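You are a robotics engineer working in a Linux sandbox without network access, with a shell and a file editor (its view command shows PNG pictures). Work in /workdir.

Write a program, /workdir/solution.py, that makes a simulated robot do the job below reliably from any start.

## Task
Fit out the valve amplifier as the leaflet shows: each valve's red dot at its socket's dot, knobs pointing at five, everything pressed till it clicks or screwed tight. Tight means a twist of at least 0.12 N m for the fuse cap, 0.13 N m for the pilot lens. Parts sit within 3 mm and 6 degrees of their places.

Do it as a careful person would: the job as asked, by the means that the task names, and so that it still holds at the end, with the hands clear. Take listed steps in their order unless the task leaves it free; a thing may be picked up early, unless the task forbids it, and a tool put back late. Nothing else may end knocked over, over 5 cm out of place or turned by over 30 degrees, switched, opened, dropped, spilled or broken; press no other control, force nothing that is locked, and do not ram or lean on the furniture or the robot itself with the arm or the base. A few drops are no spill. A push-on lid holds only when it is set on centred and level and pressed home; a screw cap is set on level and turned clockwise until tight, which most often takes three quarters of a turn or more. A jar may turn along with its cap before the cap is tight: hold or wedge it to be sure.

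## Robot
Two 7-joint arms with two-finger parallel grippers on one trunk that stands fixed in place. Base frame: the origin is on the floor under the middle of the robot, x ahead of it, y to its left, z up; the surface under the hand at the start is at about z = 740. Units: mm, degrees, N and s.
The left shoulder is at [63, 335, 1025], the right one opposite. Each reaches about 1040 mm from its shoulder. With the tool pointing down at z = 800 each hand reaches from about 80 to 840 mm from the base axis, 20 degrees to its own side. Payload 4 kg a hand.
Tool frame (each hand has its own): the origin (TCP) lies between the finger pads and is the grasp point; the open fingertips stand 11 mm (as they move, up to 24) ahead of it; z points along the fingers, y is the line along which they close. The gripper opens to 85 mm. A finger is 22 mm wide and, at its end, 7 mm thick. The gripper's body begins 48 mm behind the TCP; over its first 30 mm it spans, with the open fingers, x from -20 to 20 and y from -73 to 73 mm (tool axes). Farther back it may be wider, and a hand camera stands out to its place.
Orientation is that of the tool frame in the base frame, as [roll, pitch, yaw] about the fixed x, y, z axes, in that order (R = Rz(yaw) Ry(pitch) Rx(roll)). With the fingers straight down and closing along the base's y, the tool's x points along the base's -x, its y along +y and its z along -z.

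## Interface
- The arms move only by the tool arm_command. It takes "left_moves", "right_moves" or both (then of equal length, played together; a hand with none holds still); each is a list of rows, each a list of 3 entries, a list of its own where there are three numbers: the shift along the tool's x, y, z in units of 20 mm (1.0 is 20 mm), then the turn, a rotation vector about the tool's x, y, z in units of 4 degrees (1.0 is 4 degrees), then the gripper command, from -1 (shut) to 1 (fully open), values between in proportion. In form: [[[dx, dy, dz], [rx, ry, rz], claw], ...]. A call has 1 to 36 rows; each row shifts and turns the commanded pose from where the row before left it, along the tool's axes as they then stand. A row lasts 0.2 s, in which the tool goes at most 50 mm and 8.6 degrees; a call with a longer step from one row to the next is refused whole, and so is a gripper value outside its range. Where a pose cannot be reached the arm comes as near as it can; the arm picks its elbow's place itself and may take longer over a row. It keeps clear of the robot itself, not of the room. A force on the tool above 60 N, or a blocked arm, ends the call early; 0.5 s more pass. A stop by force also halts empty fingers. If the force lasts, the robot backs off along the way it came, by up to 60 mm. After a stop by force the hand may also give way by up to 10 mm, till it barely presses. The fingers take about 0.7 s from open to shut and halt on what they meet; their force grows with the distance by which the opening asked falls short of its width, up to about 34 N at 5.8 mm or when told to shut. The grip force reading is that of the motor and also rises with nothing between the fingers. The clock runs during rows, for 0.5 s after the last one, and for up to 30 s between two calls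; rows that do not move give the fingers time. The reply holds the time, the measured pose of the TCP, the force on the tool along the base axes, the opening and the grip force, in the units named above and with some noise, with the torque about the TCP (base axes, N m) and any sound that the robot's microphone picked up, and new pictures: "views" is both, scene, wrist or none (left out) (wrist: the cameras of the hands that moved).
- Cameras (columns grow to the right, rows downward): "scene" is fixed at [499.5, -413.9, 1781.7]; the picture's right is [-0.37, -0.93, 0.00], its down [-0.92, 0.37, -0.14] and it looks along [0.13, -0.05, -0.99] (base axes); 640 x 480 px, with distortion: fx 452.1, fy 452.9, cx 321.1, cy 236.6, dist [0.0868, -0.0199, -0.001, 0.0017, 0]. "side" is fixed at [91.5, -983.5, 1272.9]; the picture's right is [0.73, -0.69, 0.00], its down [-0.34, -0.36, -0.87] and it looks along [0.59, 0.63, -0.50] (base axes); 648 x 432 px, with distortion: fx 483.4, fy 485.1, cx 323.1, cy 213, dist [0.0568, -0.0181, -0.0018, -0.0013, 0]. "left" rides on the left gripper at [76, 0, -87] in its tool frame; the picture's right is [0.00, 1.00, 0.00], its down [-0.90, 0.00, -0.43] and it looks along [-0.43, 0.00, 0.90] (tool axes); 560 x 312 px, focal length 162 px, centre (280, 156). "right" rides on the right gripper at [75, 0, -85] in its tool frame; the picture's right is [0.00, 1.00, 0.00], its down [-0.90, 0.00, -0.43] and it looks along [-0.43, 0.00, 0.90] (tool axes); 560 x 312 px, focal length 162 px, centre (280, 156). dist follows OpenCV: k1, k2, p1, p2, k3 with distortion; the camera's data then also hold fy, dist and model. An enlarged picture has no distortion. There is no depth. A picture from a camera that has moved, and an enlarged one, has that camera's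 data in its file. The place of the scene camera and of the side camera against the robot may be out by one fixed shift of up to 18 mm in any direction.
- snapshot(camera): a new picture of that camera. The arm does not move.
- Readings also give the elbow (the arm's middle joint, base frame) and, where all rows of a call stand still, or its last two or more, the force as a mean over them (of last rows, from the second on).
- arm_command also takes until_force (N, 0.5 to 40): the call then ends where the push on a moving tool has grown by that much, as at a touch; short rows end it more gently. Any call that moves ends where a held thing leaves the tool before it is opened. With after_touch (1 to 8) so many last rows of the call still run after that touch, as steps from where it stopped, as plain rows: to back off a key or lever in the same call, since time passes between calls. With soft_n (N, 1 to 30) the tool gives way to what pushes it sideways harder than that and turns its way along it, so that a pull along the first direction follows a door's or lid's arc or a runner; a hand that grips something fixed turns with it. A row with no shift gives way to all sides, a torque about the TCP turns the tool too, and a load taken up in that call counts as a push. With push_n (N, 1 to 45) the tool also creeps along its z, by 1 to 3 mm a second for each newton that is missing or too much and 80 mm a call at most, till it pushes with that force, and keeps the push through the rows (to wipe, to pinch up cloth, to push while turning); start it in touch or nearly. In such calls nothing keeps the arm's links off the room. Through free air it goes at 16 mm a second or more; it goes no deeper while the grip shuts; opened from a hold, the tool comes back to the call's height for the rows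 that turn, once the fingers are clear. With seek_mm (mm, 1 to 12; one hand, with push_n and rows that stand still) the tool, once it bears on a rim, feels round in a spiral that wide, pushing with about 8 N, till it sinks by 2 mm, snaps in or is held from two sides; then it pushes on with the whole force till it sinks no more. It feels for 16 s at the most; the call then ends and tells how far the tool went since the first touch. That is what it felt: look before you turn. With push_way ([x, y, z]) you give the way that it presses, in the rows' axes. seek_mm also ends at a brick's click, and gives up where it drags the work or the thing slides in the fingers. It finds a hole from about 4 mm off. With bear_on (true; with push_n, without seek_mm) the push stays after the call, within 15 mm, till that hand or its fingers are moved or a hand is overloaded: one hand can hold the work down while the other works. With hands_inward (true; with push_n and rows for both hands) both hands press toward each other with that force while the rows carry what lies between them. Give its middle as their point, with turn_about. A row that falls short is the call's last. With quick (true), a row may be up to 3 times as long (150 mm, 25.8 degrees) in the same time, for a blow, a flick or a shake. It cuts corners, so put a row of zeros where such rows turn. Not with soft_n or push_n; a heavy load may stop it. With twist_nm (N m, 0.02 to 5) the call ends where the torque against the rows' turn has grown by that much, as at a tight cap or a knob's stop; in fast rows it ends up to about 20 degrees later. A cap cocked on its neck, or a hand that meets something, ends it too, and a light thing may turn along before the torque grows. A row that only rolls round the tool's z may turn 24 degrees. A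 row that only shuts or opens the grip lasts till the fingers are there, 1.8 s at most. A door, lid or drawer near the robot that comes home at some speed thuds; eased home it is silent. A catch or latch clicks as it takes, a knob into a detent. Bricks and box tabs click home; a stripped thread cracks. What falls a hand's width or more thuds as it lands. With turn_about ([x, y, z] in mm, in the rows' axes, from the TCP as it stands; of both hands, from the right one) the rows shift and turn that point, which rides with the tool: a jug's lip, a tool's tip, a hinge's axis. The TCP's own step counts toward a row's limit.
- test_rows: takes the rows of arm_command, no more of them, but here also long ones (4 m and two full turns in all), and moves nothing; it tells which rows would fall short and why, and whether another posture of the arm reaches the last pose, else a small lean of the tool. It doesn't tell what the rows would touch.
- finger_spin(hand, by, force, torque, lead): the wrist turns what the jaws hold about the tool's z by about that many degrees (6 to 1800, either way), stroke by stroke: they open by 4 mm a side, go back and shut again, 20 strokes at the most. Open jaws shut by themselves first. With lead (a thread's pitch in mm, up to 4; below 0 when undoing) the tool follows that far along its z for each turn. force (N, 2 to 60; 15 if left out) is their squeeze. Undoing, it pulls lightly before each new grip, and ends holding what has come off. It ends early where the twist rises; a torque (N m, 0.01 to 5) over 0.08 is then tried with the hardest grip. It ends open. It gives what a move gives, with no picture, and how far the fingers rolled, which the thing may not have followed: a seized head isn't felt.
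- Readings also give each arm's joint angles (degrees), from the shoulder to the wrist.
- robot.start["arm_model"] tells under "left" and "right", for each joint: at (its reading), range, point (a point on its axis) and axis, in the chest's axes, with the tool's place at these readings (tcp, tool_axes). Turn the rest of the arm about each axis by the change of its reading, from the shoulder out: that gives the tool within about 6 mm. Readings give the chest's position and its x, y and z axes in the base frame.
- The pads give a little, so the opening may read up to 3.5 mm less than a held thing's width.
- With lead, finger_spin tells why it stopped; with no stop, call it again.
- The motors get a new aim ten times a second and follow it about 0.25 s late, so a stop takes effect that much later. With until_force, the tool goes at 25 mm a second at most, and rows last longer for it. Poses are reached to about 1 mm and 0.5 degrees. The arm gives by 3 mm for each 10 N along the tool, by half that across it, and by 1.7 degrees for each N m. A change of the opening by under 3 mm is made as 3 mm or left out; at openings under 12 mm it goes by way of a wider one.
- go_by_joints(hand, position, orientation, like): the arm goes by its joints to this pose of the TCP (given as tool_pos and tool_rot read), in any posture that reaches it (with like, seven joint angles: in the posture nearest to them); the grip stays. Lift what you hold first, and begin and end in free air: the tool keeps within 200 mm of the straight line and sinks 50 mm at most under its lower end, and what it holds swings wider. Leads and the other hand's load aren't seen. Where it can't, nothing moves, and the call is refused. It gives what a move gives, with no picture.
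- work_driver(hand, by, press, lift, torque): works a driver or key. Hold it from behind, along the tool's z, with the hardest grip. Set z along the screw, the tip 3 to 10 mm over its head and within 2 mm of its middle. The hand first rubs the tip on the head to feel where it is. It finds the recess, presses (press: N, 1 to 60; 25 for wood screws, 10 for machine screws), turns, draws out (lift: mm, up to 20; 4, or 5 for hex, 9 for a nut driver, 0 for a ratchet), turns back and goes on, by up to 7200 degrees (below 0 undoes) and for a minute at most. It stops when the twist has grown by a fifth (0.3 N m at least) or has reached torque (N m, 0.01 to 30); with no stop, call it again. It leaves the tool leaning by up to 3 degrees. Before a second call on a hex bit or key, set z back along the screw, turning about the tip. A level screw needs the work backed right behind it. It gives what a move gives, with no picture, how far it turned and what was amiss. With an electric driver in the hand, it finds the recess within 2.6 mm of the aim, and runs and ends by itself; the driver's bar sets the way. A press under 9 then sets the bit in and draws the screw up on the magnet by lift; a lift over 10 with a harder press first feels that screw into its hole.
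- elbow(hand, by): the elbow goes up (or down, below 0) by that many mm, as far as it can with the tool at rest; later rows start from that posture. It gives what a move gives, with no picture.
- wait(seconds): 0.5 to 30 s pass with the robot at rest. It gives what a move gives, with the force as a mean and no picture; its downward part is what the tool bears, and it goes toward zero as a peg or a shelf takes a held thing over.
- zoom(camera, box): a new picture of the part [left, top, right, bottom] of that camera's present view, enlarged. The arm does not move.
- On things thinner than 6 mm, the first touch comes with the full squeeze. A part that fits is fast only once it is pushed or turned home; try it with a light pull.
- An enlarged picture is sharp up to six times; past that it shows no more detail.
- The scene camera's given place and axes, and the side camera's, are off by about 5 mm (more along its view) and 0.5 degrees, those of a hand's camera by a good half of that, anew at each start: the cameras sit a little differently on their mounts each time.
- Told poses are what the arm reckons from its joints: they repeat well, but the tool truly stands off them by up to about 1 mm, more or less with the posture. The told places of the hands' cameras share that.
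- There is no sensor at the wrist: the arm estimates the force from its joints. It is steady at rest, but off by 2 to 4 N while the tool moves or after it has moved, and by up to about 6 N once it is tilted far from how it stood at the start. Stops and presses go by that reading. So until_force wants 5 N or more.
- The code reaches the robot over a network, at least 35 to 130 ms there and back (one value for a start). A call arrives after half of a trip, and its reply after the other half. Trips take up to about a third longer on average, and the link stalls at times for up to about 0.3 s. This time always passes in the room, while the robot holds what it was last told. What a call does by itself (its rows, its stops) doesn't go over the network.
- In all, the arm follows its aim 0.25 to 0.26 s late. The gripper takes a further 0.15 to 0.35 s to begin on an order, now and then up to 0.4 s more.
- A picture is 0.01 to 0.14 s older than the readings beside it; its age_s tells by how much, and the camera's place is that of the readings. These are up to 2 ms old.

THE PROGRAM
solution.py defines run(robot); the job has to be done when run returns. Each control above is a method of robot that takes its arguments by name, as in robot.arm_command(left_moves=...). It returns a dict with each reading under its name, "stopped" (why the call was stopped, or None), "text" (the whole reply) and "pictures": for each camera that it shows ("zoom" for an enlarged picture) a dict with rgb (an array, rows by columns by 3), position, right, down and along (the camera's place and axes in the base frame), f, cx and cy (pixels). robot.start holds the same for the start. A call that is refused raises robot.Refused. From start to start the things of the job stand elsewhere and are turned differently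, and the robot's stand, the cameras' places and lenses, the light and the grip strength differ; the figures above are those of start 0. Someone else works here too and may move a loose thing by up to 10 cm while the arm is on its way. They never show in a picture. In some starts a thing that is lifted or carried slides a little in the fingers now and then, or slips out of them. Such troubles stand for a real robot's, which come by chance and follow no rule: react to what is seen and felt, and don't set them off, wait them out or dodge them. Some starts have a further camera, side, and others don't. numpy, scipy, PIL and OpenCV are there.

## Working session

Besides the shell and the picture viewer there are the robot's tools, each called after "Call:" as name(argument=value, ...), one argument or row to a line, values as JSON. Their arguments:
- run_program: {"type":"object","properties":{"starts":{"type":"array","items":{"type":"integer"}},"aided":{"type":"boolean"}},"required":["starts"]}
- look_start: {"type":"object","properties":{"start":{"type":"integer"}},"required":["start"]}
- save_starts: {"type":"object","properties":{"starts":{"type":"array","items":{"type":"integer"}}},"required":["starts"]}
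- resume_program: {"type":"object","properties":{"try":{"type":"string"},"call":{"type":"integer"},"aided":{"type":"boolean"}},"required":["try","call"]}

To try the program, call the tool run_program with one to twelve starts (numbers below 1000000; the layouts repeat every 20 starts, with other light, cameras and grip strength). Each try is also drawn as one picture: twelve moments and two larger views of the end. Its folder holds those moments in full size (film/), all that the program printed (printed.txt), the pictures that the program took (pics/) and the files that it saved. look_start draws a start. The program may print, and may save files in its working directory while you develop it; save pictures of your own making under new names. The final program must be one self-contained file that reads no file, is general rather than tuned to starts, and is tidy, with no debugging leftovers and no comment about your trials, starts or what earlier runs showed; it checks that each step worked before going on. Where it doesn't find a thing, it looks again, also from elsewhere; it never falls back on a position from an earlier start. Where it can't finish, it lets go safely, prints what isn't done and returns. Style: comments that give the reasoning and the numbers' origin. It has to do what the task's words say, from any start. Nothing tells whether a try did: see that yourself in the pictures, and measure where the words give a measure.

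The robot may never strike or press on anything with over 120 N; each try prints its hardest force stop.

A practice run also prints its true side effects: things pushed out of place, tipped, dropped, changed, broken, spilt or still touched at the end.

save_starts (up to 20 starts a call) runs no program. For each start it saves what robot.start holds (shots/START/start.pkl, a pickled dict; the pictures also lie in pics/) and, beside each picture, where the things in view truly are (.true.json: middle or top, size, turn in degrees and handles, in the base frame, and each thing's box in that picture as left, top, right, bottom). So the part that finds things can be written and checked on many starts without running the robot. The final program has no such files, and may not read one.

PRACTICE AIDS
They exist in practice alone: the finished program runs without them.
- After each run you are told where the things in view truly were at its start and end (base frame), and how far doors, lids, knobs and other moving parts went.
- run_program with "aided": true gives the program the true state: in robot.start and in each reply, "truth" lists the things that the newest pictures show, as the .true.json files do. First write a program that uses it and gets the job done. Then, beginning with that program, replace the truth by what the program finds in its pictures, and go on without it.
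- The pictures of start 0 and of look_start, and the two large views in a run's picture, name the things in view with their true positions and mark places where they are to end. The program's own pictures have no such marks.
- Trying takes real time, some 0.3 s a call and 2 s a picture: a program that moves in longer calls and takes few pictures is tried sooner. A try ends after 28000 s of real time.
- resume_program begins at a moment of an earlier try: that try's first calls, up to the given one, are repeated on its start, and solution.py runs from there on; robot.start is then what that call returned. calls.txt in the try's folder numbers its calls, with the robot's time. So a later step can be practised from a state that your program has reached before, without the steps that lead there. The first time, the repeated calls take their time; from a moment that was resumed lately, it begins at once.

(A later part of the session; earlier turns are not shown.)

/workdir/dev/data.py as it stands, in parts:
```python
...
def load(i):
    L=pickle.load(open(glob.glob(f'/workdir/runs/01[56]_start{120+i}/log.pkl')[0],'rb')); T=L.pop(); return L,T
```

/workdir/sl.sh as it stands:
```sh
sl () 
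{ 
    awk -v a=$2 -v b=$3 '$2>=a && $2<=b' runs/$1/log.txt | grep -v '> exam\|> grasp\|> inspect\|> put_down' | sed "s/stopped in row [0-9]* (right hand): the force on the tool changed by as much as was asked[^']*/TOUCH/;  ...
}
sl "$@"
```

```bash
cd /workdir; grep -n -m3 'stops so far' runs/065_start280/log.txt | cut -c1-330; echo; W=200 ./sl.sh 065_start280 985 1400 | grep -v 'elbow' | head -120
```

```text
328:1129 875       go_by_ {'hand': 'right', 'position': [591.2986758222221, -686.5224323571618, 812.659241336082], 'orientation': [-180.0, 27.999999999909992, -118.9543012833689]} [ 672.8 -612.3  804.4] F [-3.3  1.1  4. ] w 41.6 ['stops so far: 1, the hardest at 60 N', 'stopped (right hand): the force on the tool passed its limi
329:1133 878       arm_co {'until_force': 8} [ 652.6 -633.2  809. ] F [ 6.   3.7 13.3] w 34.3 ['right hand out of reach, approached as far as the arm can: row 1 (row 1: joint 7 at its end (1 is at the shoul', 'stops so far: 1, the hardest at 60 N']
330:1134 879       arm_co {} [ 658.4 -632.6  818.4] F [-0.4  2.2  2.2] w 0.0 ['stops so far: 1, the hardest at 60 N', 'stopped in row 1 (right hand): the held thing left the tool; the commanded pose is now the measured one']

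987 < inspect knob [674.8 -460.2 808.3] yaw0.0
987 < install True
987 > fit_part knob [674.9 -525.1 808.3] yaw0.0
987 > make_room (knob [588. -547.1 750.8] yaw135.1 s1.69, knob [569.2 -535.1 750.8] yaw141.7 s0.93) (inf, <bound method trace.<locals>.mk.<locals>.g of <<run_path>.Fitter object at 0x7f30509b4ad0>>, k
987 ! make_room the fingers cant get at the knob
987 > recover the fingers cant get at the knob
987 > look_again ()
1013 STOCK missing {}
1013 > make_room (knob [588. -547.1 750.8] yaw135.1 s1.69, knob [569.2 -535.1 750.8] yaw141.7 s0.93) (inf, <bound method trace.<locals>.mk.<locals>.g of <<run_path>.Fitter object at 0x7f30509b4ad0>>, 
1013 ! make_room the fingers cant get at the knob
1013 > recover the fingers cant get at the knob
1013 > look_again ()
1040 STOCK missing {}
1040 > make_room (knob [588. -547.1 750.8] yaw135.1 s1.69, knob [569.2 -535.1 750.8] yaw141.7 s0.93) (inf, <bound method trace.<locals>.mk.<locals>.g of <<run_path>.Fitter object at 0x7f30509b4ad0>>, 
1040 ! make_room the fingers cant get at the knob
1040 > recover the fingers cant get at the knob
1040 > look_again ()
1067 STOCK missing {}
1067 > make_room (knob [588. -547.1 750.8] yaw135.1 s1.69, knob [569.2 -535.1 750.8] yaw141.7 s0.93) (inf, <bound method trace.<locals>.mk.<locals>.g of <<run_path>.Fitter object at 0x7f30509b4ad0>>, 
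1067 ! make_room the fingers cant get at the knob
1067 > recover the fingers cant get at the knob
1067 > look_again ()
1094 STOCK missing {}
1094 > make_room (knob [588. -547.1 750.8] yaw135.1 s1.69, knob [569.2 -535.1 750.8] yaw141.7 s0.93) (inf, <bound method trace.<locals>.mk.<locals>.g of <<run_path>.Fitter object at 0x7f30509b4ad0>>, 
1094 ! make_room the fingers cant get at the knob
1094 > recover the fingers cant get at the knob
1094 > look_again ()
1121 STOCK missing {}
1121 > make_room (knob [588. -547.1 750.8] yaw135.1 s1.69, knob [569.2 -535.1 750.8] yaw141.7 s0.93) (inf, <bound method trace.<locals>.mk.<locals>.g of <<run_path>.Fitter object at 0x7f30509b4ad0>>, 
1121 ! make_room the fingers cant get at the knob
1121 > recover the fingers cant get at the knob
1121 > look_again ()
1147 STOCK missing {}
1147 > make_room (knob [588. -547.1 750.8] yaw135.1 s1.69, knob [569.2 -535.1 750.8] yaw141.7 s0.93) (inf, <bound method trace.<locals>.mk.<locals>.g of <<run_path>.Fitter object at 0x7f30509b4ad0>>, 
1147 ! make_room the fingers cant get at the knob
1147 > recover the fingers cant get at the knob
1147 > look_again ()
1173 STOCK missing {}
1173 > make_room (knob [588. -547.1 750.8] yaw135.1 s1.69, knob [569.2 -535.1 750.8] yaw141.7 s0.93) (inf, <bound method trace.<locals>.mk.<locals>.g of <<run_path>.Fitter object at 0x7f30509b4ad0>>, 
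1173 ! make_room the fingers cant get at the knob
1173 > recover the fingers cant get at the knob
1173 > look_again ()
1199 STOCK missing {}
1199 > make_room (knob [588. -547.1 750.8] yaw135.1 s1.69, knob [569.2 -535.1 750.8] yaw141.7 s0.93) (inf, <bound method trace.<locals>.mk.<locals>.g of <<run_path>.Fitter object at 0x7f30509b4ad0>>, 
1199 ! make_room the fingers cant get at the knob
1199 > recover the fingers cant get at the knob
1199 > look_again ()
1225 STOCK missing {}
1225 > make_room (knob [588. -547.1 750.8] yaw135.1 s1.69, knob [569.2 -535.1 750.8] yaw141.7 s0.93) (inf, <bound method trace.<locals>.mk.<locals>.g of <<run_path>.Fitter object at 0x7f30509b4ad0>>, 
1225 ! make_room the fingers cant get at the knob
1225 > recover the fingers cant get at the knob
1225 > look_again ()
1251 STOCK missing {}
1251 > make_room (knob [588. -547.1 750.8] yaw135.1 s1.69, knob [569.2 -535.1 750.8] yaw141.7 s0.93) (inf, <bound method trace.<locals>.mk.<locals>.g of <<run_path>.Fitter object at 0x7f30509b4ad0>>, 
1251 ! make_room the fingers cant get at the knob
1251 > recover the fingers cant get at the knob
1251 > look_again ()
1277 STOCK missing {}
1277 > make_room (knob [588. -547.1 750.8] yaw135.1 s1.69, knob [569.2 -535.1 750.8] yaw141.7 s0.93) (inf, <bound method trace.<locals>.mk.<locals>.g of <<run_path>.Fitter object at 0x7f30509b4ad0>>, 
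1277 ! make_room the fingers cant get at the knob
1277 > recover the fingers cant get at the knob
1277 > look_again ()
1303 STOCK missing {}
1303 > make_room (knob [588. -547.1 750.8] yaw135.1 s1.69, knob [569.2 -535.1 750.8] yaw141.7 s0.93) (inf, <bound method trace.<locals>.mk.<locals>.g of <<run_path>.Fitter object at 0x7f30509b4ad0>>, 
1303 ! make_room the fingers cant get at the knob
1303 > recover the fingers cant get at the knob
1303 > look_again ()
1327 go_by_ {hand: right, position: [549.1119709242241, -830.1, 997.7229527028144], orientation: [180.0, -14.999999999999996, 0.0]} [548.5 -830.2 996.9] F [-0.9 0.1 -1.2] w 84.7 [stops so far: 1, the 
1337 STOCK missing {}
1337 > make_room (knob [588. -547.1 750.8] yaw135.1 s1.69, knob [569.2 -535.1 750.8] yaw141.7 s0.93) (inf, <bound method trace.<locals>.mk.<locals>.g of <<run_path>.Fitter object at 0x7f30509b4ad0>>, 
1337 ! make_room the fingers cant get at the knob
1337 > recover the fingers cant get at the knob
1337 > look_again ()
1362 STOCK missing {}
1362 > make_room (knob [588. -547.1 750.8] yaw135.1 s1.69, knob [569.2 -535.1 750.8] yaw141.7 s0.93) (inf, <bound method trace.<locals>.mk.<locals>.g of <<run_path>.Fitter object at 0x7f30509b4ad0>>, 
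1362 ! make_room the fingers cant get at the knob
1362 > recover the fingers cant get at the knob
1362 > look_again ()
1388 STOCK missing {}
1388 > make_room (knob [588. -547.1 750.8] yaw135.1 s1.69, knob [569.2 -535.1 750.8] yaw141.7 s0.93) (inf, <bound method trace.<locals>.mk.<locals>.g of <<run_path>.Fitter object at 0x7f30509b4ad0>>, 
1388 ! make_room the fingers cant get at the knob
1388 ! fit_part the fingers cant get at the knob
1388 GAVE UP knob the fingers cant get at the knob
```

View /workdir/runs/065_start280/film.png

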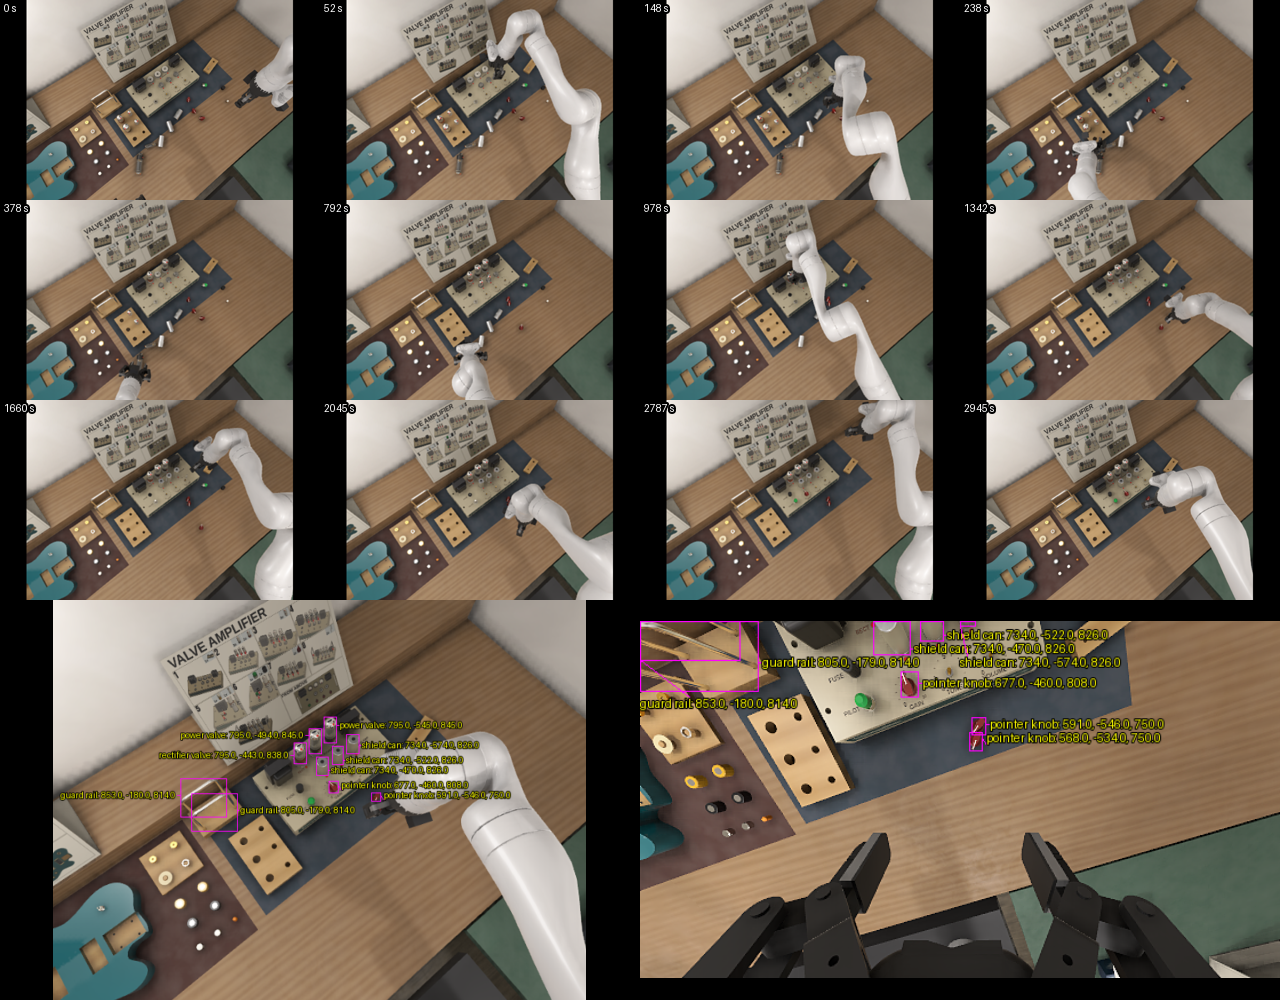

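```bash
cd /workdir; sed -n 305,345p runs/065_start280/log.txt | cut -c1-420; echo; awk '$1>=866 && $1<=880' runs/065_start280/calls.txt | cut -c1-250; grep -c go_by runs/06[05]*/log.txt
```

```text
1095 835 > grasp fuse [ 685.7 -608.5  809.7] yaw0.0 s0.43 ([ 0.   0.  48.6], A[-30.   0.   0.], 6.30, 26.30)
1098 838       elbow {'hand': 'right', 'by': 300} [ 685.  -609.1  872.4] F [-0.7 -1.1 -0.5] w 26.0 ['right hand out of reach, approached as far as the arm can: row 1']
1099 841       arm_co {'until_force': 8} [ 686.2 -609.   842.1] F [ 1.5 -1.   0.7] w 26.0 []
1100 842 > put_down
1104 844       elbow {'hand': 'right', 'by': 300} [ 446.3 -570.9  836.2] F [-0.9  0.1 -0.8] w 6.4 ['right hand out of reach, approached as far as the arm can: row 1']
1106 846       arm_co {'until_force': 5} [ 445.1 -570.5  788.3] F [-0.5 -1.5  2.7] w 6.4 ['stopped in row 17 (right hand): the force on the tool changed by as much as was asked; the commanded pose now ']
1107 849 > examine fuse [ 444.9 -570.1  756.2] yaw0.0 s0.00
1108 851 < examine fuse [ 445.2 -570.1  756.2] yaw0.0 s1.45
1109 851 > install fuse [ 445.2 -570.1  756.2] yaw0.0 s1.45 ([ 0.   0.  48.6], A[-30.   0.   0.], 6.30, 26.30) fuse [ 727.9 -390.1  798.2] yaw0.0 s0.00
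1109 851 > grasp fuse [ 445.2 -570.1  756.2] yaw0.0 s1.45 ([ 0.   0.  48.6], A[-30.   0.   0.], 6.30, 26.30)
1111 856       arm_co {'until_force': 8} [ 445.1 -570.1  788.2] F [-0.1  0.3  0.5] w 26.4 []
1114 859       elbow {'hand': 'right', 'by': 300} [ 727.6 -390.5  880.4] F [ 0.8 -0.6  0.1] w 6.4 ['right hand out of reach, approached as far as the arm can: row 1']
1115 861       arm_co {'until_force': 8} [ 727.7 -389.9  855. ] F [ 1.  -0.7  1.7] w 6.4 []
1117 862       arm_co {'until_force': 6.0} [ 728.5 -389.8  830.4] F [-1.3  0.   2.8] w 6.4 []
1120 863       arm_co {'push_n': 8, 'soft_n': 2} [ 728.9 -390.   830.3] F [-1.4  0.4  7.3] w 6.4 []
1122 867 > inspect fuse [ 727.9 -390.1  798.2] yaw0.0 s0.00
1123 869 < inspect fuse [ 727.9 -390.6  798.2] yaw0.0 s0.00
1123 869 < install True
1123 869 > fit_part pilot lens [ 677.9 -390.1  811.2] yaw0.0 s0.00
1124 869 > restage pilot lens [ 597.1 -676.   749.7] L-119 s1.13 ([-19.4   0.   26.5], A[ 0. 62.  0.], 19.00, 39.00)
1124 869 > grasp pilot lens [ 597.1 -676.   749.7] L-119 s1.13 ([-19.4   0.   26.5], A[ 0. 62.  0.], 19.00, 39.00)
1126 872       elbow {'hand': 'right', 'by': 300} [ 640.6 -513.4  860.2] F [0. 1. 0.] w 39.2 ['right hand out of reach, approached as far as the arm can: row 1']
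1127 874       elbow {'hand': 'right', 'by': 300} [ 640.6 -513.5  860.2] F [-0.1  0.9  0. ] w 39.2 ['right hand out of reach, approached as far as the arm can: row 1']
1129 875       go_by_ {'hand': 'right', 'position': [591.2986758222221, -686.5224323571618, 812.659241336082], 'orientation': [-180.0, 27.999999999909992, -118.9543012833689]} [ 672.8 -612.3  804.4] F [-3.3  1.1  4. ] w 41.6 ['stops so far: 1, the hardest at 60 N', 'stopped (right hand): the force on the tool passed its limit at 60 N (the readings are from after the stop); t']
1133 878       arm_co {'until_force': 8} [ 652.6 -633.2  809. ] F [ 6.   3.7 13.3] w 34.3 ['right hand out of reach, approached as far as the arm can: row 1 (row 1: joint 7 at its end (1 is at the shoul', 'stops so far: 1, the hardest at 60 N']
1134 879       arm_co {} [ 658.4 -632.6  818.4] F [-0.4  2.2  2.2] w 0.0 ['stops so far: 1, the hardest at 60 N', 'stopped in row 1 (right hand): the held thing left the tool; the commanded pose is now the measured one']
1135 880 ! grasp the fingers did not shut to the width of the pilot lens
1135 880 ! restage the fingers did not shut to the width of the pilot lens
1135 880 > recover the fingers did not shut to the width of the pilot lens
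1136 881 > look_again (pilot lens [ 597.1 -676.   749.7] L-119 s1.13)
1136 883       elbow {'hand': 'right', 'by': 300} [ 659.3 -631.3  836.4] F [-0.8  2.7  0.2] w 85.1 ['right hand out of reach, approached as far as the arm can: row 1', 'stops so far: 1, the hardest at 60 N']
1137 885       elbow {'hand': 'right', 'by': 300} [ 546.1 -676.4  998.6] F [-1.   0.5  0.8] w 85.1 ['right hand out of reach, approached as far as the arm can: row 1', 'stops so far: 1, the hardest at 60 N']
1139 886 > examine pilot lens [ 593.7 -681.9  754.7] yaw0.0 s1.71
1144 896       elbow {'hand': 'right', 'by': 300} [ 562.2 -781.4  830.7] F [-1.  -1.   1.7] w 85.1 ['right hand out of reach, approached as far as the arm can: row 1', 'stops so far: 1, the hardest at 60 N']
1149 898 < examine pilot lens [ 597.2 -676.1  749.7] L-117 s1.17
1149 898 STOCK missing {}
1150 898 > restage pilot lens [ 597.2 -676.1  749.7] L-117 s1.17 ([-18.7   0.   29.3], A[-180.  -45.    0.], 19.00, 39.00)
1150 898 > grasp pilot lens [ 597.2 -676.1  749.7] L-117 s1.17 ([-18.7   0.   29.3], A[-180.  -45.    0.], 19.00, 39.00)
1154 904       arm_co {'until_force': 8} [ 590.7 -688.8  768. ] F [ 0.8  2.4 -0.2] w 39.2 ['stops so far: 1, the hardest at 60 N']
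1154 905 > put_down
1158 907       elbow {'hand': 'right', 'by': 300} [ 448.4 -559.9  820.1] F [-0.2  0.6  2.6] w 19.1 ['right hand out of reach, approached as far as the arm can: row 1', 'stops so far: 1, the hardest at 60 N']

866 1940.6 s arm_command
867 1941.8 s arm_command
868 1943.6 s arm_command
869 1943.7 s zoom
870 1946.3 s arm_command
871 1949.8 s arm_command
872 1950.7 s elbow
873 1951.4 s arm_command
874 1952.3 s elbow
875 1956.3 s go_by_joints
876 1958.4 s arm_command
877 1958.5 s zoom
878 1960.0 s arm_command
879 1961.6 s arm_command
880 1962.9 s arm_command
runs/060_start253/log.txt:0
runs/060_start256/log.txt:0
runs/060_start257/log.txt:0
runs/060_start258/log.txt:0
runs/060_start259/log.txt:0
runs/060_start260/log.txt:0
runs/060_start261/log.txt:0
runs/060_start262/log.txt:0
runs/060_start263/log.txt:0
runs/060_start264/log.txt:0
runs/060_start265/log.txt:0
runs/060_start266/log.txt:0
runs/065_start275/log.txt:0
runs/065_start276/log.txt:0
runs/065_start277/log.txt:1
runs/065_start278/log.txt:0
runs/065_start279/log.txt:1
runs/065_start280/log.txt:3
runs/065_start281/log.txt:0
runs/065_start282/log.txt:0
runs/065_start283/log.txt:0
runs/065_start284/log.txt:0
```

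```bash
cd /workdir; cat exp/dev.py | head -150; cat exp/job.py
```

```text
import pickle,time,os,sys,traceback,io
np.set_printoptions(precision=1,suppress=True,linewidth=220)
T0=time.time(); LIMIT=2700
def say(*a): print('%4d %3d'%(time.time()-T0,DEV.calls),*a,file=open('log.txt','a'))
SHAPES={v.name:v for v in list(globals().values()) if isinstance(v,Shape)}
class Pk(pickle.Pickler):
    def persistent_id(s,o):
        if isinstance(o,Shape) and SHAPES.get(o.name) is o: return o.name
        if o is Hold: return '#Hold'
        if isinstance(o,Rb): return '#robot'
        if isinstance(o,Relief): return '#none'
    def reducer_override(s,o):
        if type(o).__module__==Thing.__module__ and not isinstance(o,(type,tuple)) and hasattr(o,'__dict__') and not callable(o):
            d=dict(o.__dict__)
            if isinstance(o,Picture): d['layers']=None; d.pop('tone',None)
            if 'reliefs' in d: d['reliefs']={}
            return (eval,('__import__("builtins").DEVNEW("%s")'%type(o).__name__,),d)
        return NotImplemented
class Un(pickle.Unpickler):
    def persistent_load(s,k): return DEV if k=='#robot' else Hold if k=='#Hold' else None if k=='#none' else SHAPES[k]
import builtins; builtins.DEVNEW=lambda n:object.__new__(globals()[n])
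def save(o,name):
    with open(name,'wb') as f: Pk(f).dump(o)
def restore(name): return Un(open(name,'rb')).load()
class Rb:
    calls=0; truth=[]; known=[]; pics=0; verbose=False
    def __init__(s,robot): s.robot=robot; s.start=robot.start
    def __getattr__(s,n):
        f=getattr(s.robot,n)
        if not callable(f) or isinstance(f,type): return f
        def g(**k):
            if time.time()-T0>LIMIT: raise TimeoutError
            r=f(**k); s.calls+=1
            if r.get('truth'):
                s.truth=r['truth']
                for x in s.truth:
                    m=[o for o in s.known if o['name']==x['name'] and np.linalg.norm(vec(*o['centre'])-x['centre'])<18]
                    if m:
                        o=m[0]
                        if np.linalg.norm(vec(*o['centre'])-x['centre'])>1.5 or abs(o['tilt']-x['tilt'])>=3 or (x['tilt']<45 and x['name'][-4:] in('alve','knob','rail') and abs(wrap(o['yaw']-x['yaw']))>=3):
                            say('MOVED',x['name'],o['centre'],o['yaw'],o['tilt'],'->',x['centre'],x['yaw'],x['tilt']); o.update(x)
                    else: s.known.append(dict(x))
            if 'right_tool_pos' in r:
                print(s.calls,n,*r['right_tool_pos'],*angles_of(Rotation.from_euler('xyz',r['right_tool_rot'],degrees=True).as_matrix()).round(1),*r['right_elbow'],*r['right_joint angles'],file=open('elbow.txt','a'))
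                extra=[l for l in r['text'].split('\n') if not l.startswith(('left_','right_','clock','chest','right joints allow','left joints allow','truth'))]
                opts={a:b for a,b in k.items() if a not in('right_moves','left_moves','views','push_way','like')}
                if s.verbose or opts or r['stopped'] or 'heard' in r['text']:
                    say('     ',n[:6],opts,np.array(r['right_tool_pos']),'F',np.array(r['right_force']),'w',r['right_width'],[e[:110] for e in extra if e])
            return r
        return g
DEV=Rb.__new__(Rb)
def desc(t):
    if t is None: return None
    s='%s %s %s s%.2f'%(t.shape.name,t.middle,'yaw%.1f'%t.yaw if t.standing else 'L%.0f'%azimuth_of(t.axes[:,2]),t.score)
    T=[x for x in DEV.truth if np.linalg.norm(vec(*x['centre'])-t.middle)<25 and x['name'][-4:]==t.shape.name[-4:]]
    return s+''.join(' [T %s %s y%s t%s]'%('',(vec(*x['centre'])-t.middle),x['yaw'],x['tilt']) for x in T)
def show(x):
    if isinstance(x,Thing): return desc(x)
    if isinstance(x,Picture): return 'pic'
    if isinstance(x,Shape): return x.name
    if isinstance(x,(list,tuple)): return '('+', '.join(str(show(y)) for y in x[:8])+')'
    if isinstance(x,np.ndarray) and x.shape==(3,3): return 'A%s'%angles_of(x)
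    if isinstance(x,np.ndarray) and x.size>12: return 'arr'
    if isinstance(x,float): return '%.2f'%x
    return x
def trace(cls,*names):
    for n in names:
        def mk(f,n):
            def g(self,*a,**k):
                say('>',n,*map(show,a))
                try: r=f(self,*a,**k)
                except Trouble as e: say('!',n,e); raise
                if r is not None: say('<',n,show(r))
                return r
            return g
        if hasattr(cls,n): setattr(cls,n,mk(getattr(cls,n),n))
def park(robot):
    s=robot.start; R=Rotation.from_euler('xyz',s['left_tool_rot'],degrees=True).as_matrix()
    robot.arm_command(left_moves=[[list(map(float,R.T@(vec(380,480,1080)-s['left_tool_pos'])/16/20)),[0,0,0],1]]*16,views='none')
trace(Scout,'examine','look_again'); trace(Mover,'grasp','put_down','nudge','restage'); trace(Fitter,'install','inspect','recover','make_room','fit_part')
_fp=Fitter.fit_part
def fit_part(s,h): _fp(s,h); save(s,'ck_%d.pkl'%DEV.calls)
Fitter.fit_part=fit_part
_ts=Scout.take_stock
def take_stock(s,*a):
    _ts(s,*a); say('STOCK missing',{k.name:s.bench.missing(k) for k in {**HOLDERS,**KIT} if s.bench.missing(k)}); save(s,'ck_%d.pkl'%DEV.calls)
Scout.take_stock=take_stock
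def spy(s):
    if not DEV.truth or not s.held: return
    DEV.snapshot(camera='right'); c=s.carried(); T=[x for x in DEV.truth if x['name'][-4:]==c.shape.name[-4:] and np.linalg.norm(vec(*x['centre'])-c.middle)<40]
    say('INHAND',c.shape.name,'A',angles_of(s.arm.axes),'w',s.arm.width,[(vec(*x['centre'])-c.middle,x['yaw'],x['tilt']) for x in T],'yaw %.0f'%c.yaw)
    DEV.known[:]=[o for o in DEV.known if np.linalg.norm(vec(*o['centre'])-c.middle)>40 or o['name'][-4:]!=c.shape.name[-4:]]
_tv=Scout.travel
def travel(s,*a): _tv(s,*a); spy(s)
Scout.travel=travel
_run=run
def run(robot):
    DEV.__init__(robot); r=open('/workdir/dev/resume.txt').read().split(); DEV.verbose='v' in r
    try:
        if robot.start['clock']>0:
            J=restore('/workdir/runs/%s/ck_%s.pkl'%tuple(r[:2])); J=J[0] if isinstance(J,tuple) else J; DEV.calls=int(r[1]); J.__class__=Fitter; J.arm.clicked=False
            for s in STEPS[len(J.bench.fitted):]: J.fit_part(J.home_of(*s))
        else: _run(DEV)
    except Exception: say('CRASH',traceback.format_exc()[-900:]); print('CRASH')
```

```bash
cd /workdir; awk '$1>=862 && $1<=886' runs/065_start280/elbow.txt; echo; grep -h go_by runs/06[2-5]*/log.txt | cut -c1-260; for r in 065_start277 065_start279; do c=$(grep go_by runs/$r/log.txt | awk '{print $2}' | head -1); echo $r $c; awk -v c=$c '$1>=c-7 && $1<=c+1' runs/$r/elbow.txt; done
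```

```text
862 arm_command 728.5 -389.8 830.4 0.3 0.0 -0.1 439.1 -285.9 1203.1 7.7 64.4 40.6 45.7 143.4 -79.1 -159.1
863 arm_command 728.9 -390.0 830.3 0.3 0.2 -0.1 438.0 -285.1 1203.9 7.8 64.3 40.7 46.1 143.2 -78.7 -158.9
864 arm_command 728.8 -390.0 830.0 -0.1 -0.1 -0.2 439.0 -285.9 1202.0 7.7 64.6 40.8 45.4 143.3 -79.3 -159.6
865 arm_command 728.6 -390.2 830.1 -0.1 -0.1 -0.2 439.1 -285.0 1202.0 7.8 64.6 40.9 45.5 143.2 -79.3 -159.6
866 arm_command 728.6 -390.2 830.1 -0.1 -0.1 -0.2 439.1 -285.0 1202.0 7.8 64.6 40.9 45.5 143.2 -79.3 -159.6
867 arm_command 727.2 -390.1 838.4 -0.1 -0.1 -0.2 436.8 -285.0 1206.9 7.9 63.8 41.2 45.6 143.4 -79.9 -159.5
868 arm_command 677.4 -390.7 902.0 0.1 14.6 0.2 345.0 -255.0 1326.1 16.1 43.8 41.8 80.2 141.1 -55.0 -146.4
870 arm_command 677.4 -390.8 901.7 0.1 14.6 0.2 345.1 -255.0 1325.0 16.1 43.8 41.8 80.1 141.1 -55.0 -146.4
871 arm_command 640.6 -513.5 860.1 -49.6 -3.0 -0.0 473.0 -278.8 1090.2 8.8 80.3 102.8 61.5 93.0 -108.8 -175.4
872 elbow 640.6 -513.4 860.2 -49.6 -3.1 0.0 471.9 -277.9 1096.1 8.9 79.4 101.0 61.5 94.5 -107.7 -175.5
873 arm_command 640.6 -513.5 860.3 -49.6 -3.1 0.0 471.9 -277.9 1096.1 8.9 79.4 101.0 61.5 94.5 -107.7 -175.5
874 elbow 640.6 -513.5 860.2 -49.6 -3.1 0.0 471.9 -277.9 1096.1 8.9 79.4 101.0 61.5 94.5 -107.7 -175.5
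875 go_by_joints 672.8 -612.3 804.4 -53.3 3.6 34.4 438.0 -424.0 1182.9 -12.7 67.2 57.3 74.7 89.1 -79.5 -150.5
876 arm_command 651.5 -632.7 808.1 -77.5 -11.9 28.6 435.9 -442.0 1176.0 -15.4 68.2 59.7 69.3 93.7 -84.2 -175.0
878 arm_command 652.6 -633.2 809.0 -77.4 -11.5 29.0 436.1 -441.0 1177.1 -15.2 68.0 59.6 69.9 93.4 -83.8 -174.4
879 arm_command 658.4 -632.6 818.4 -76.9 -11.0 29.9 435.9 -438.8 1180.1 -14.9 67.7 60.4 69.6 92.5 -84.4 -174.5
880 arm_command 659.1 -631.9 818.7 -76.9 -11.0 29.9 435.9 -439.0 1179.0 -14.8 67.7 60.5 69.4 92.5 -84.5 -174.6
881 arm_command 658.3 -632.5 831.5 -77.0 -11.1 29.7 432.9 -438.1 1186.8 -14.8 66.6 60.9 69.1 93.4 -85.1 -175.6
882 arm_command 659.3 -631.3 836.5 -76.3 -10.5 30.1 432.0 -436.1 1190.0 -14.6 66.1 60.9 69.2 93.5 -85.2 -175.2
883 elbow 659.3 -631.3 836.4 -76.4 -10.6 30.1 432.0 -436.1 1190.0 -14.6 66.1 60.9 69.2 93.5 -85.2 -175.2
884 arm_command 545.9 -676.6 998.5 -0.0 14.8 0.2 376.0 -375.9 1298.1 -6.5 48.6 75.2 72.8 119.2 -86.8 -105.7
885 elbow 546.1 -676.4 998.6 -0.1 14.9 0.1 258.0 -455.1 1375.0 -30.9 33.5 17.3 71.9 158.2 -66.5 -128.4

1109 987       go_by_ {'hand': 'right', 'position': [548.44052967755, -830.3000000000001, 997.7477569143019], 'orientation': [180.0, -14.999999999999996, 0.0]} [ 549.  -830.7  997.7] F [ 0.9 -0.7 -0.6] w 84.8 []
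1198 1093       go_by_ {'hand': 'right', 'position': [548.44052967755, -830.3000000000001, 997.7402569143019], 'orientation': [180.0, -14.999999999999996, 0.0]} [ 548.3 -830.5  997.8] F [ 0.6 -0.7 -1. ] w 84.8 []
1260 1166       go_by_ {'hand': 'right', 'position': [488.44052967755005, -660.3000000000001, 997.717342063003], 'orientation': [180.0, -14.999999999999996, 0.0]} [ 488.7 -660.6  997.5] F [ 0.5 -0.9 -0.7] w 84.8 []
  14  21       go_by_ {'hand': 'right', 'position': [548.860873029761, -600.235405576555, 997.400661420571], 'orientation': [180.0, -14.999999999999996, 0.0]} [ 549.3 -599.7  997.8] F [-0.8 -0.2 -0.3] w 85.3 []
  15  24       go_by_ {'hand': 'right', 'position': [548.2944014895844, -829.6999999999999, 997.0082475016583], 'orientation': [180.0, -14.999999999999996, 0.0]} [ 548.1 -829.9  996.9] F [ 0.4 -1.5 -1.3] w 85.1 []
 963 726       go_by_ {'hand': 'right', 'position': [489.1119709242241, -660.1, 997.6809898211059], 'orientation': [180.0, -14.999999999999996, 0.0]} [ 489.3 -660.5  997.7] F [-0.2  1.2 -0.9] w 85.1 []
1129 875       go_by_ {'hand': 'right', 'position': [591.2986758222221, -686.5224323571618, 812.659241336082], 'orientation': [-180.0, 27.999999999909992, -118.9543012833689]} [ 672.8 -612.3  804.4] F [-3.3  1.1  4. ] w 41.6 ['stops so far: 1, the hardest at 6
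1514 1327       go_by_ {'hand': 'right', 'position': [549.1119709242241, -830.1, 997.7229527028144], 'orientation': [180.0, -14.999999999999996, 0.0]} [ 548.5 -830.2  996.9] F [-0.9  0.1 -1.2] w 84.7 ['stops so far: 1, the hardest at 60 N']
065_start277 21
15 arm_command 548.2 -370.2 996.4 -0.3 15.0 -0.0 205.0 -242.1 1410.0 -154.2 -22.9 -131.5 96.4 -26.4 55.7 30.7
17 arm_command 548.2 -596.4 995.9 -0.3 15.0 -0.1 405.1 -289.0 1263.1 -175.1 -54.7 -88.0 81.1 -69.9 93.6 77.4
18 elbow 548.0 -595.4 996.2 -0.2 15.0 0.2 401.1 -290.0 1268.9 -175.2 -53.7 -89.4 81.1 -68.8 92.6 77.0
19 arm_command 549.3 -596.3 996.3 0.1 15.0 0.1 401.0 -291.0 1269.2 -175.5 -53.7 -89.6 80.7 -68.8 92.8 77.3
20 elbow 549.3 -596.1 996.9 0.2 15.0 0.1 401.0 -291.0 1269.2 -175.5 -53.7 -89.6 80.6 -68.8 92.8 77.2
21 go_by_joints 549.3 -599.7 997.8 -0.0 15.1 -0.1 204.0 -462.9 1397.0 -41.1 27.9 -12.0 81.6 -2.4 58.1 32.1
065_start279 24
17 elbow 548.2 -597.8 997.0 -0.2 15.0 -0.4 412.9 -289.9 1251.0 -175.3 -56.7 -84.8 80.9 -72.3 96.1 78.4
18 arm_command 548.2 -597.8 996.9 -0.2 15.0 -0.4 413.1 -289.9 1250.0 -175.3 -56.7 -84.8 80.9 -72.3 96.1 78.4
20 arm_command 548.7 -598.8 996.5 0.3 15.0 -0.4 409.9 -290.9 1255.2 -175.5 -56.0 -86.0 80.7 -71.5 95.3 78.5
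21 elbow 549.1 -598.4 997.4 0.3 15.0 -0.4 397.9 -292.0 1271.8 -175.5 -53.1 -90.4 80.7 -68.0 91.7 77.3
22 arm_command 549.1 -598.4 997.4 0.3 15.0 -0.4 398.0 -291.1 1271.9 -175.5 -53.1 -90.4 80.7 -68.0 91.7 77.3
23 elbow 549.1 -598.4 997.3 0.4 15.0 -0.4 398.0 -291.1 1271.9 -175.5 -53.1 -90.4 80.7 -68.0 91.7 77.3
24 go_by_joints 548.1 -829.9 996.9 -0.0 15.2 -0.1 279.9 -577.2 1284.9 -47.3 51.6 12.3 36.9 -22.0 83.3 55.2
```

```bash
cd /workdir; cat src/45_relief.py; python3 - <<'E'
import pickle
s=pickle.load(open('shots/0/start.pkl','rb')) if __import__('os').path.exists('shots/0/start.pkl') else None
print(s['arm_model']['right'] if s else None)
E
```

```text
@functools.lru_cache(64)
def heights_of(thing):
    """For each solid of the thing: the map's cells under it and the height of its top there."""
    found = []
    for solid in thing.shape.solids:
        corners = thing.at(solid.corners)[:, :2] - MAP_CORNER
        low, high = np.clip([corners.min(0), corners.max(0) + 2], 0, MAP_SIZE).astype(int)
        cells = grid(np.arange(low[0], high[0]), np.arange(low[1], high[1]))
        enter, leave = solid.crossing(thing.local(np.insert(cells + MAP_CORNER, 2, 0, 1)), thing.axes[2:])
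        found.append((tuple(cells[leave > enter].astype(int).T), leave[leave > enter]))
    return found


class Relief:
    """Heights above the bench in cells of 1 mm, grown sideways by each of MARGINS. What is above
    them is clear, and stays clear on the way straight up."""

    MARGINS = (1, 2, 3, 5, 10)

    def __init__(self, level_z, things=(), clutter=None):
        self.level = float(level_z)
        heights = np.zeros(MAP_SIZE, np.uint8)
        if clutter is not None:
            heights[:] = 25 * np.kron(clutter, np.ones((2, 2), np.uint8))  # the guitar's knobs and their block
            heights[:, -150:] = 100  # the guitar
        for thing in things:
            for cells, top in heights_of(thing):
                heights[cells] = np.maximum(heights[cells], np.clip(np.ceil(top - level_z), 0, 255))
        self.grown = {m: cv2.dilate(heights, cv2.getStructuringElement(cv2.MORPH_ELLIPSE, (2 * m + 1,) * 2)) for m in self.MARGINS}

    def under(self, points, margin):
        cells = np.clip(np.rint(points[..., :2] - MAP_CORNER.astype(np.float32)).astype(np.int32), 0, MAP_SIZE - 1)
        return self.level + self.grown[margin][cells[..., 0], cells[..., 1]]

    def gaps(self, points, positions, axes, margin):
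        """For each tool pose, how far the tool's points are above the grown relief."""
        frames = np.float32(np.concatenate([axes, (positions - [*MAP_CORNER, self.level])[..., None]], -1))
        points, gaps = np.float32(np.insert(points, 3, 1, 1).T), []
        for i in range(0, len(frames), 20):
            x, y, z = frames[i:i + 20].transpose(1, 0, 2) @ points
            gaps += list((z - cv2.remap(self.grown[margin], y, x, cv2.INTER_NEAREST, borderMode=cv2.BORDER_REPLICATE)).min(1))
        return np.array(gaps)

    def room(self, points, positions, axes):
        """For each tool pose, the widest margin (up to 5) that it keeps; 0 if it would touch."""
        room, clear = np.zeros(len(positions)), np.arange(len(positions))
        for margin in self.MARGINS[:-1]:
            clear = clear[self.gaps(points, positions[clear], axes[clear], margin) > 1 + 0.2 * margin]
            room[clear] = margin
        return room
{'at': [-9.25, 11.42, 30.32, 91.77, -5.85, 78.41, -139.75], 'range': [[-175.0, 175.0], [-126.0, 126.0], [-175.0, 175.0], [2.0, 145.0], [-175.0, 175.0], [-117.0, 117.0], [-175.0, 175.0]], 'point': [[60.0, -330.0, -128.4], [59.1, -335.3, 0.0], [99.2, -348.3, 206.2], [144.4, -350.1, 411.8], [304.2, -477.1, 369.2], [383.5, -544.0, 347.9], [383.6, -543.9, 180.5]], 'axis': [[0.0, 0.0, 1.0], [0.1608, 0.987, 0.0], [-0.1955, 0.0318, -0.9802], [0.6272, 0.7724, -0.1], [-0.7475, 0.633, 0.2011], [0.6462, 0.7631, -0.0001], [0.0001, 0.0, 1.0]], 'slides': [False, False, False, False, False, False, False], 'tcp': [383.5, -543.9, 38.4], 'tool_axes': [[-1.0, 0.0002, 0.0001], [0.0002, 1.0, 0.0], [-0.0001, 0.0, -1.0]]}
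```

```bash
cd /workdir; for r in runs/06[025]_*; do awk -v r=$r 'BEGIN{a=0;b=0} {if($13<0)a++; if($17<0){b++; if(!f)f=$1}; n++} END{if(a||b)print r,n,"q2<0:",a,"q6<0:",b,"first",f}' $r/elbow.txt; done; echo; f=$(awk '$17<0{print $1; exit}' runs/065_start280/elbow.txt); awk -v c=$f '$1>=c-8 && $1<=c+6' runs/065_start280/elbow.txt; echo; head -14 runs/065_start277/elbow.txt
```

```text
runs/060_start253 616 q2<0: 1 q6<0: 0 first 
runs/060_start256 676 q2<0: 1 q6<0: 0 first 
runs/060_start257 580 q2<0: 2 q6<0: 0 first 
runs/060_start258 776 q2<0: 5 q6<0: 0 first 
runs/060_start259 526 q2<0: 1 q6<0: 0 first 
runs/060_start260 605 q2<0: 1 q6<0: 0 first 
runs/060_start261 675 q2<0: 1 q6<0: 3 first 128
runs/060_start262 637 q2<0: 2 q6<0: 0 first 
runs/060_start263 609 q2<0: 2 q6<0: 0 first 
runs/060_start264 659 q2<0: 1 q6<0: 0 first 
runs/060_start265 518 q2<0: 1 q6<0: 0 first 
runs/060_start266 580 q2<0: 1 q6<0: 0 first 
runs/062_start267 1016 q2<0: 1 q6<0: 0 first 
runs/062_start268 1574 q2<0: 25 q6<0: 1 first 856
runs/062_start269 771 q2<0: 1 q6<0: 0 first 
runs/062_start270 1233 q2<0: 55 q6<0: 4 first 710
runs/062_start271 647 q2<0: 1 q6<0: 0 first 
runs/062_start272 1119 q2<0: 13 q6<0: 3 first 493
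runs/062_start273 1046 q2<0: 1 q6<0: 0 first 
runs/062_start274 583 q2<0: 1 q6<0: 0 first 
runs/065_start275 807 q2<0: 1 q6<0: 0 first 
runs/065_start276 764 q2<0: 1 q6<0: 50 first 581
runs/065_start277 730 q2<0: 12 q6<0: 0 first 
runs/065_start278 969 q2<0: 1 q6<0: 0 first 
runs/065_start279 862 q2<0: 24 q6<0: 0 first 
runs/065_start280 954 q2<0: 39 q6<0: 76 first 814
runs/065_start281 623 q2<0: 1 q6<0: 3 first 124
runs/065_start282 638 q2<0: 1 q6<0: 0 first 
runs/065_start283 719 q2<0: 2 q6<0: 0 first 
runs/065_start284 667 q2<0: 1 q6<0: 0 first 

806 arm_command 468.4 -326.1 851.6 -150.0 -10.0 -0.3 237.0 -310.9 1406.0 7.8 24.7 15.7 119.1 -24.7 31.4 -123.6
808 arm_command 522.9 -294.3 851.1 29.9 -10.0 0.2 338.2 -377.1 1338.0 -8.3 42.3 -25.4 88.1 21.8 64.2 5.8
810 arm_command 522.8 -448.0 850.5 -29.9 -10.0 -0.1 316.0 -443.0 1339.0 -22.7 41.9 -11.6 85.0 5.6 63.5 -19.4
812 arm_command 635.1 -609.8 914.0 0.0 14.9 -0.2 276.0 -524.0 1328.9 -40.9 44.0 -22.3 71.1 11.0 53.8 20.9
814 arm_command 553.1 -609.4 872.0 -0.1 45.2 0.1 117.9 -626.1 1318.0 -77.5 46.4 -47.6 115.4 11.7 -3.4 38.1
815 elbow 553.2 -609.2 872.0 -0.1 45.1 0.1 197.2 -537.8 1364.1 -55.3 36.4 -13.4 116.1 78.1 -23.8 -37.5
816 arm_command 553.6 -609.3 861.1 -0.1 44.9 -0.3 205.0 -541.0 1359.0 -54.3 37.7 -12.4 116.5 74.1 -24.1 -33.1
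818 arm_command 678.8 -532.5 904.5 30.1 -10.0 -0.0 437.0 -380.0 1205.1 -6.6 64.1 38.1 29.9 154.5 -97.2 -124.8
819 elbow 678.9 -532.7 904.2 30.1 -10.0 -0.0 433.9 -389.0 1209.0 -8.1 63.6 30.9 29.5 160.6 -96.6 -126.7

1 arm_command 299.6 -452.8 1099.2 -179.8 0.1 0.0 29.0 -297.8 1442.9 -52.8 -5.7 -22.2 101.6 -2.1 83.8 -149.0
2 arm_command 378.0 -830.2 1000.9 -0.2 15.0 -0.1 84.9 -603.0 1344.1 -83.2 41.1 -38.9 65.3 13.1 71.5 50.6
3 arm_command 378.2 -830.0 996.9 -0.2 15.0 -0.1 84.9 -603.0 1344.1 -83.3 41.2 -38.8 65.9 13.1 70.9 50.5
5 arm_command 379.0 -600.5 997.4 -0.2 14.9 -0.1 60.0 -444.9 1429.9 -86.2 16.4 -47.3 104.7 2.9 52.6 39.5
7 arm_command 377.8 -370.8 998.2 0.2 14.9 0.0 40.1 -263.2 1440.1 -80.0 -8.7 -60.1 121.5 -16.5 49.8 28.7
9 arm_command 377.7 -139.4 998.9 0.2 14.9 0.0 -2.9 -123.1 1386.0 -75.8 -30.1 -82.0 112.7 -32.4 59.5 5.0
10 elbow 377.8 -139.8 999.2 0.2 15.0 0.0 48.0 -266.9 1441.1 -92.7 -7.8 -121.4 113.0 0.9 49.9 -30.0
11 arm_command 379.1 -140.1 997.2 0.2 15.0 0.0 48.9 -264.1 1440.0 -93.1 -8.2 -121.3 113.1 0.3 49.5 -29.2
13 arm_command 549.1 -140.5 997.4 0.2 14.9 0.0 168.9 -151.9 1389.9 -125.9 -29.0 -130.1 88.7 -22.6 58.1 -0.9
15 arm_command 548.2 -370.2 996.4 -0.3 15.0 -0.0 205.0 -242.1 1410.0 -154.2 -22.9 -131.5 96.4 -26.4 55.7 30.7
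17 arm_command 548.2 -596.4 995.9 -0.3 15.0 -0.1 405.1 -289.0 1263.1 -175.1 -54.7 -88.0 81.1 -69.9 93.6 77.4
18 elbow 548.0 -595.4 996.2 -0.2 15.0 0.2 401.1 -290.0 1268.9 -175.2 -53.7 -89.4 81.1 -68.8 92.6 77.0
19 arm_command 549.3 -596.3 996.3 0.1 15.0 0.1 401.0 -291.0 1269.2 -175.5 -53.7 -89.6 80.7 -68.8 92.8 77.3
20 elbow 549.3 -596.1 996.9 0.2 15.0 0.1 401.0 -291.0 1269.2 -175.5 -53.7 -89.6 80.6 -68.8 92.8 77.2
```

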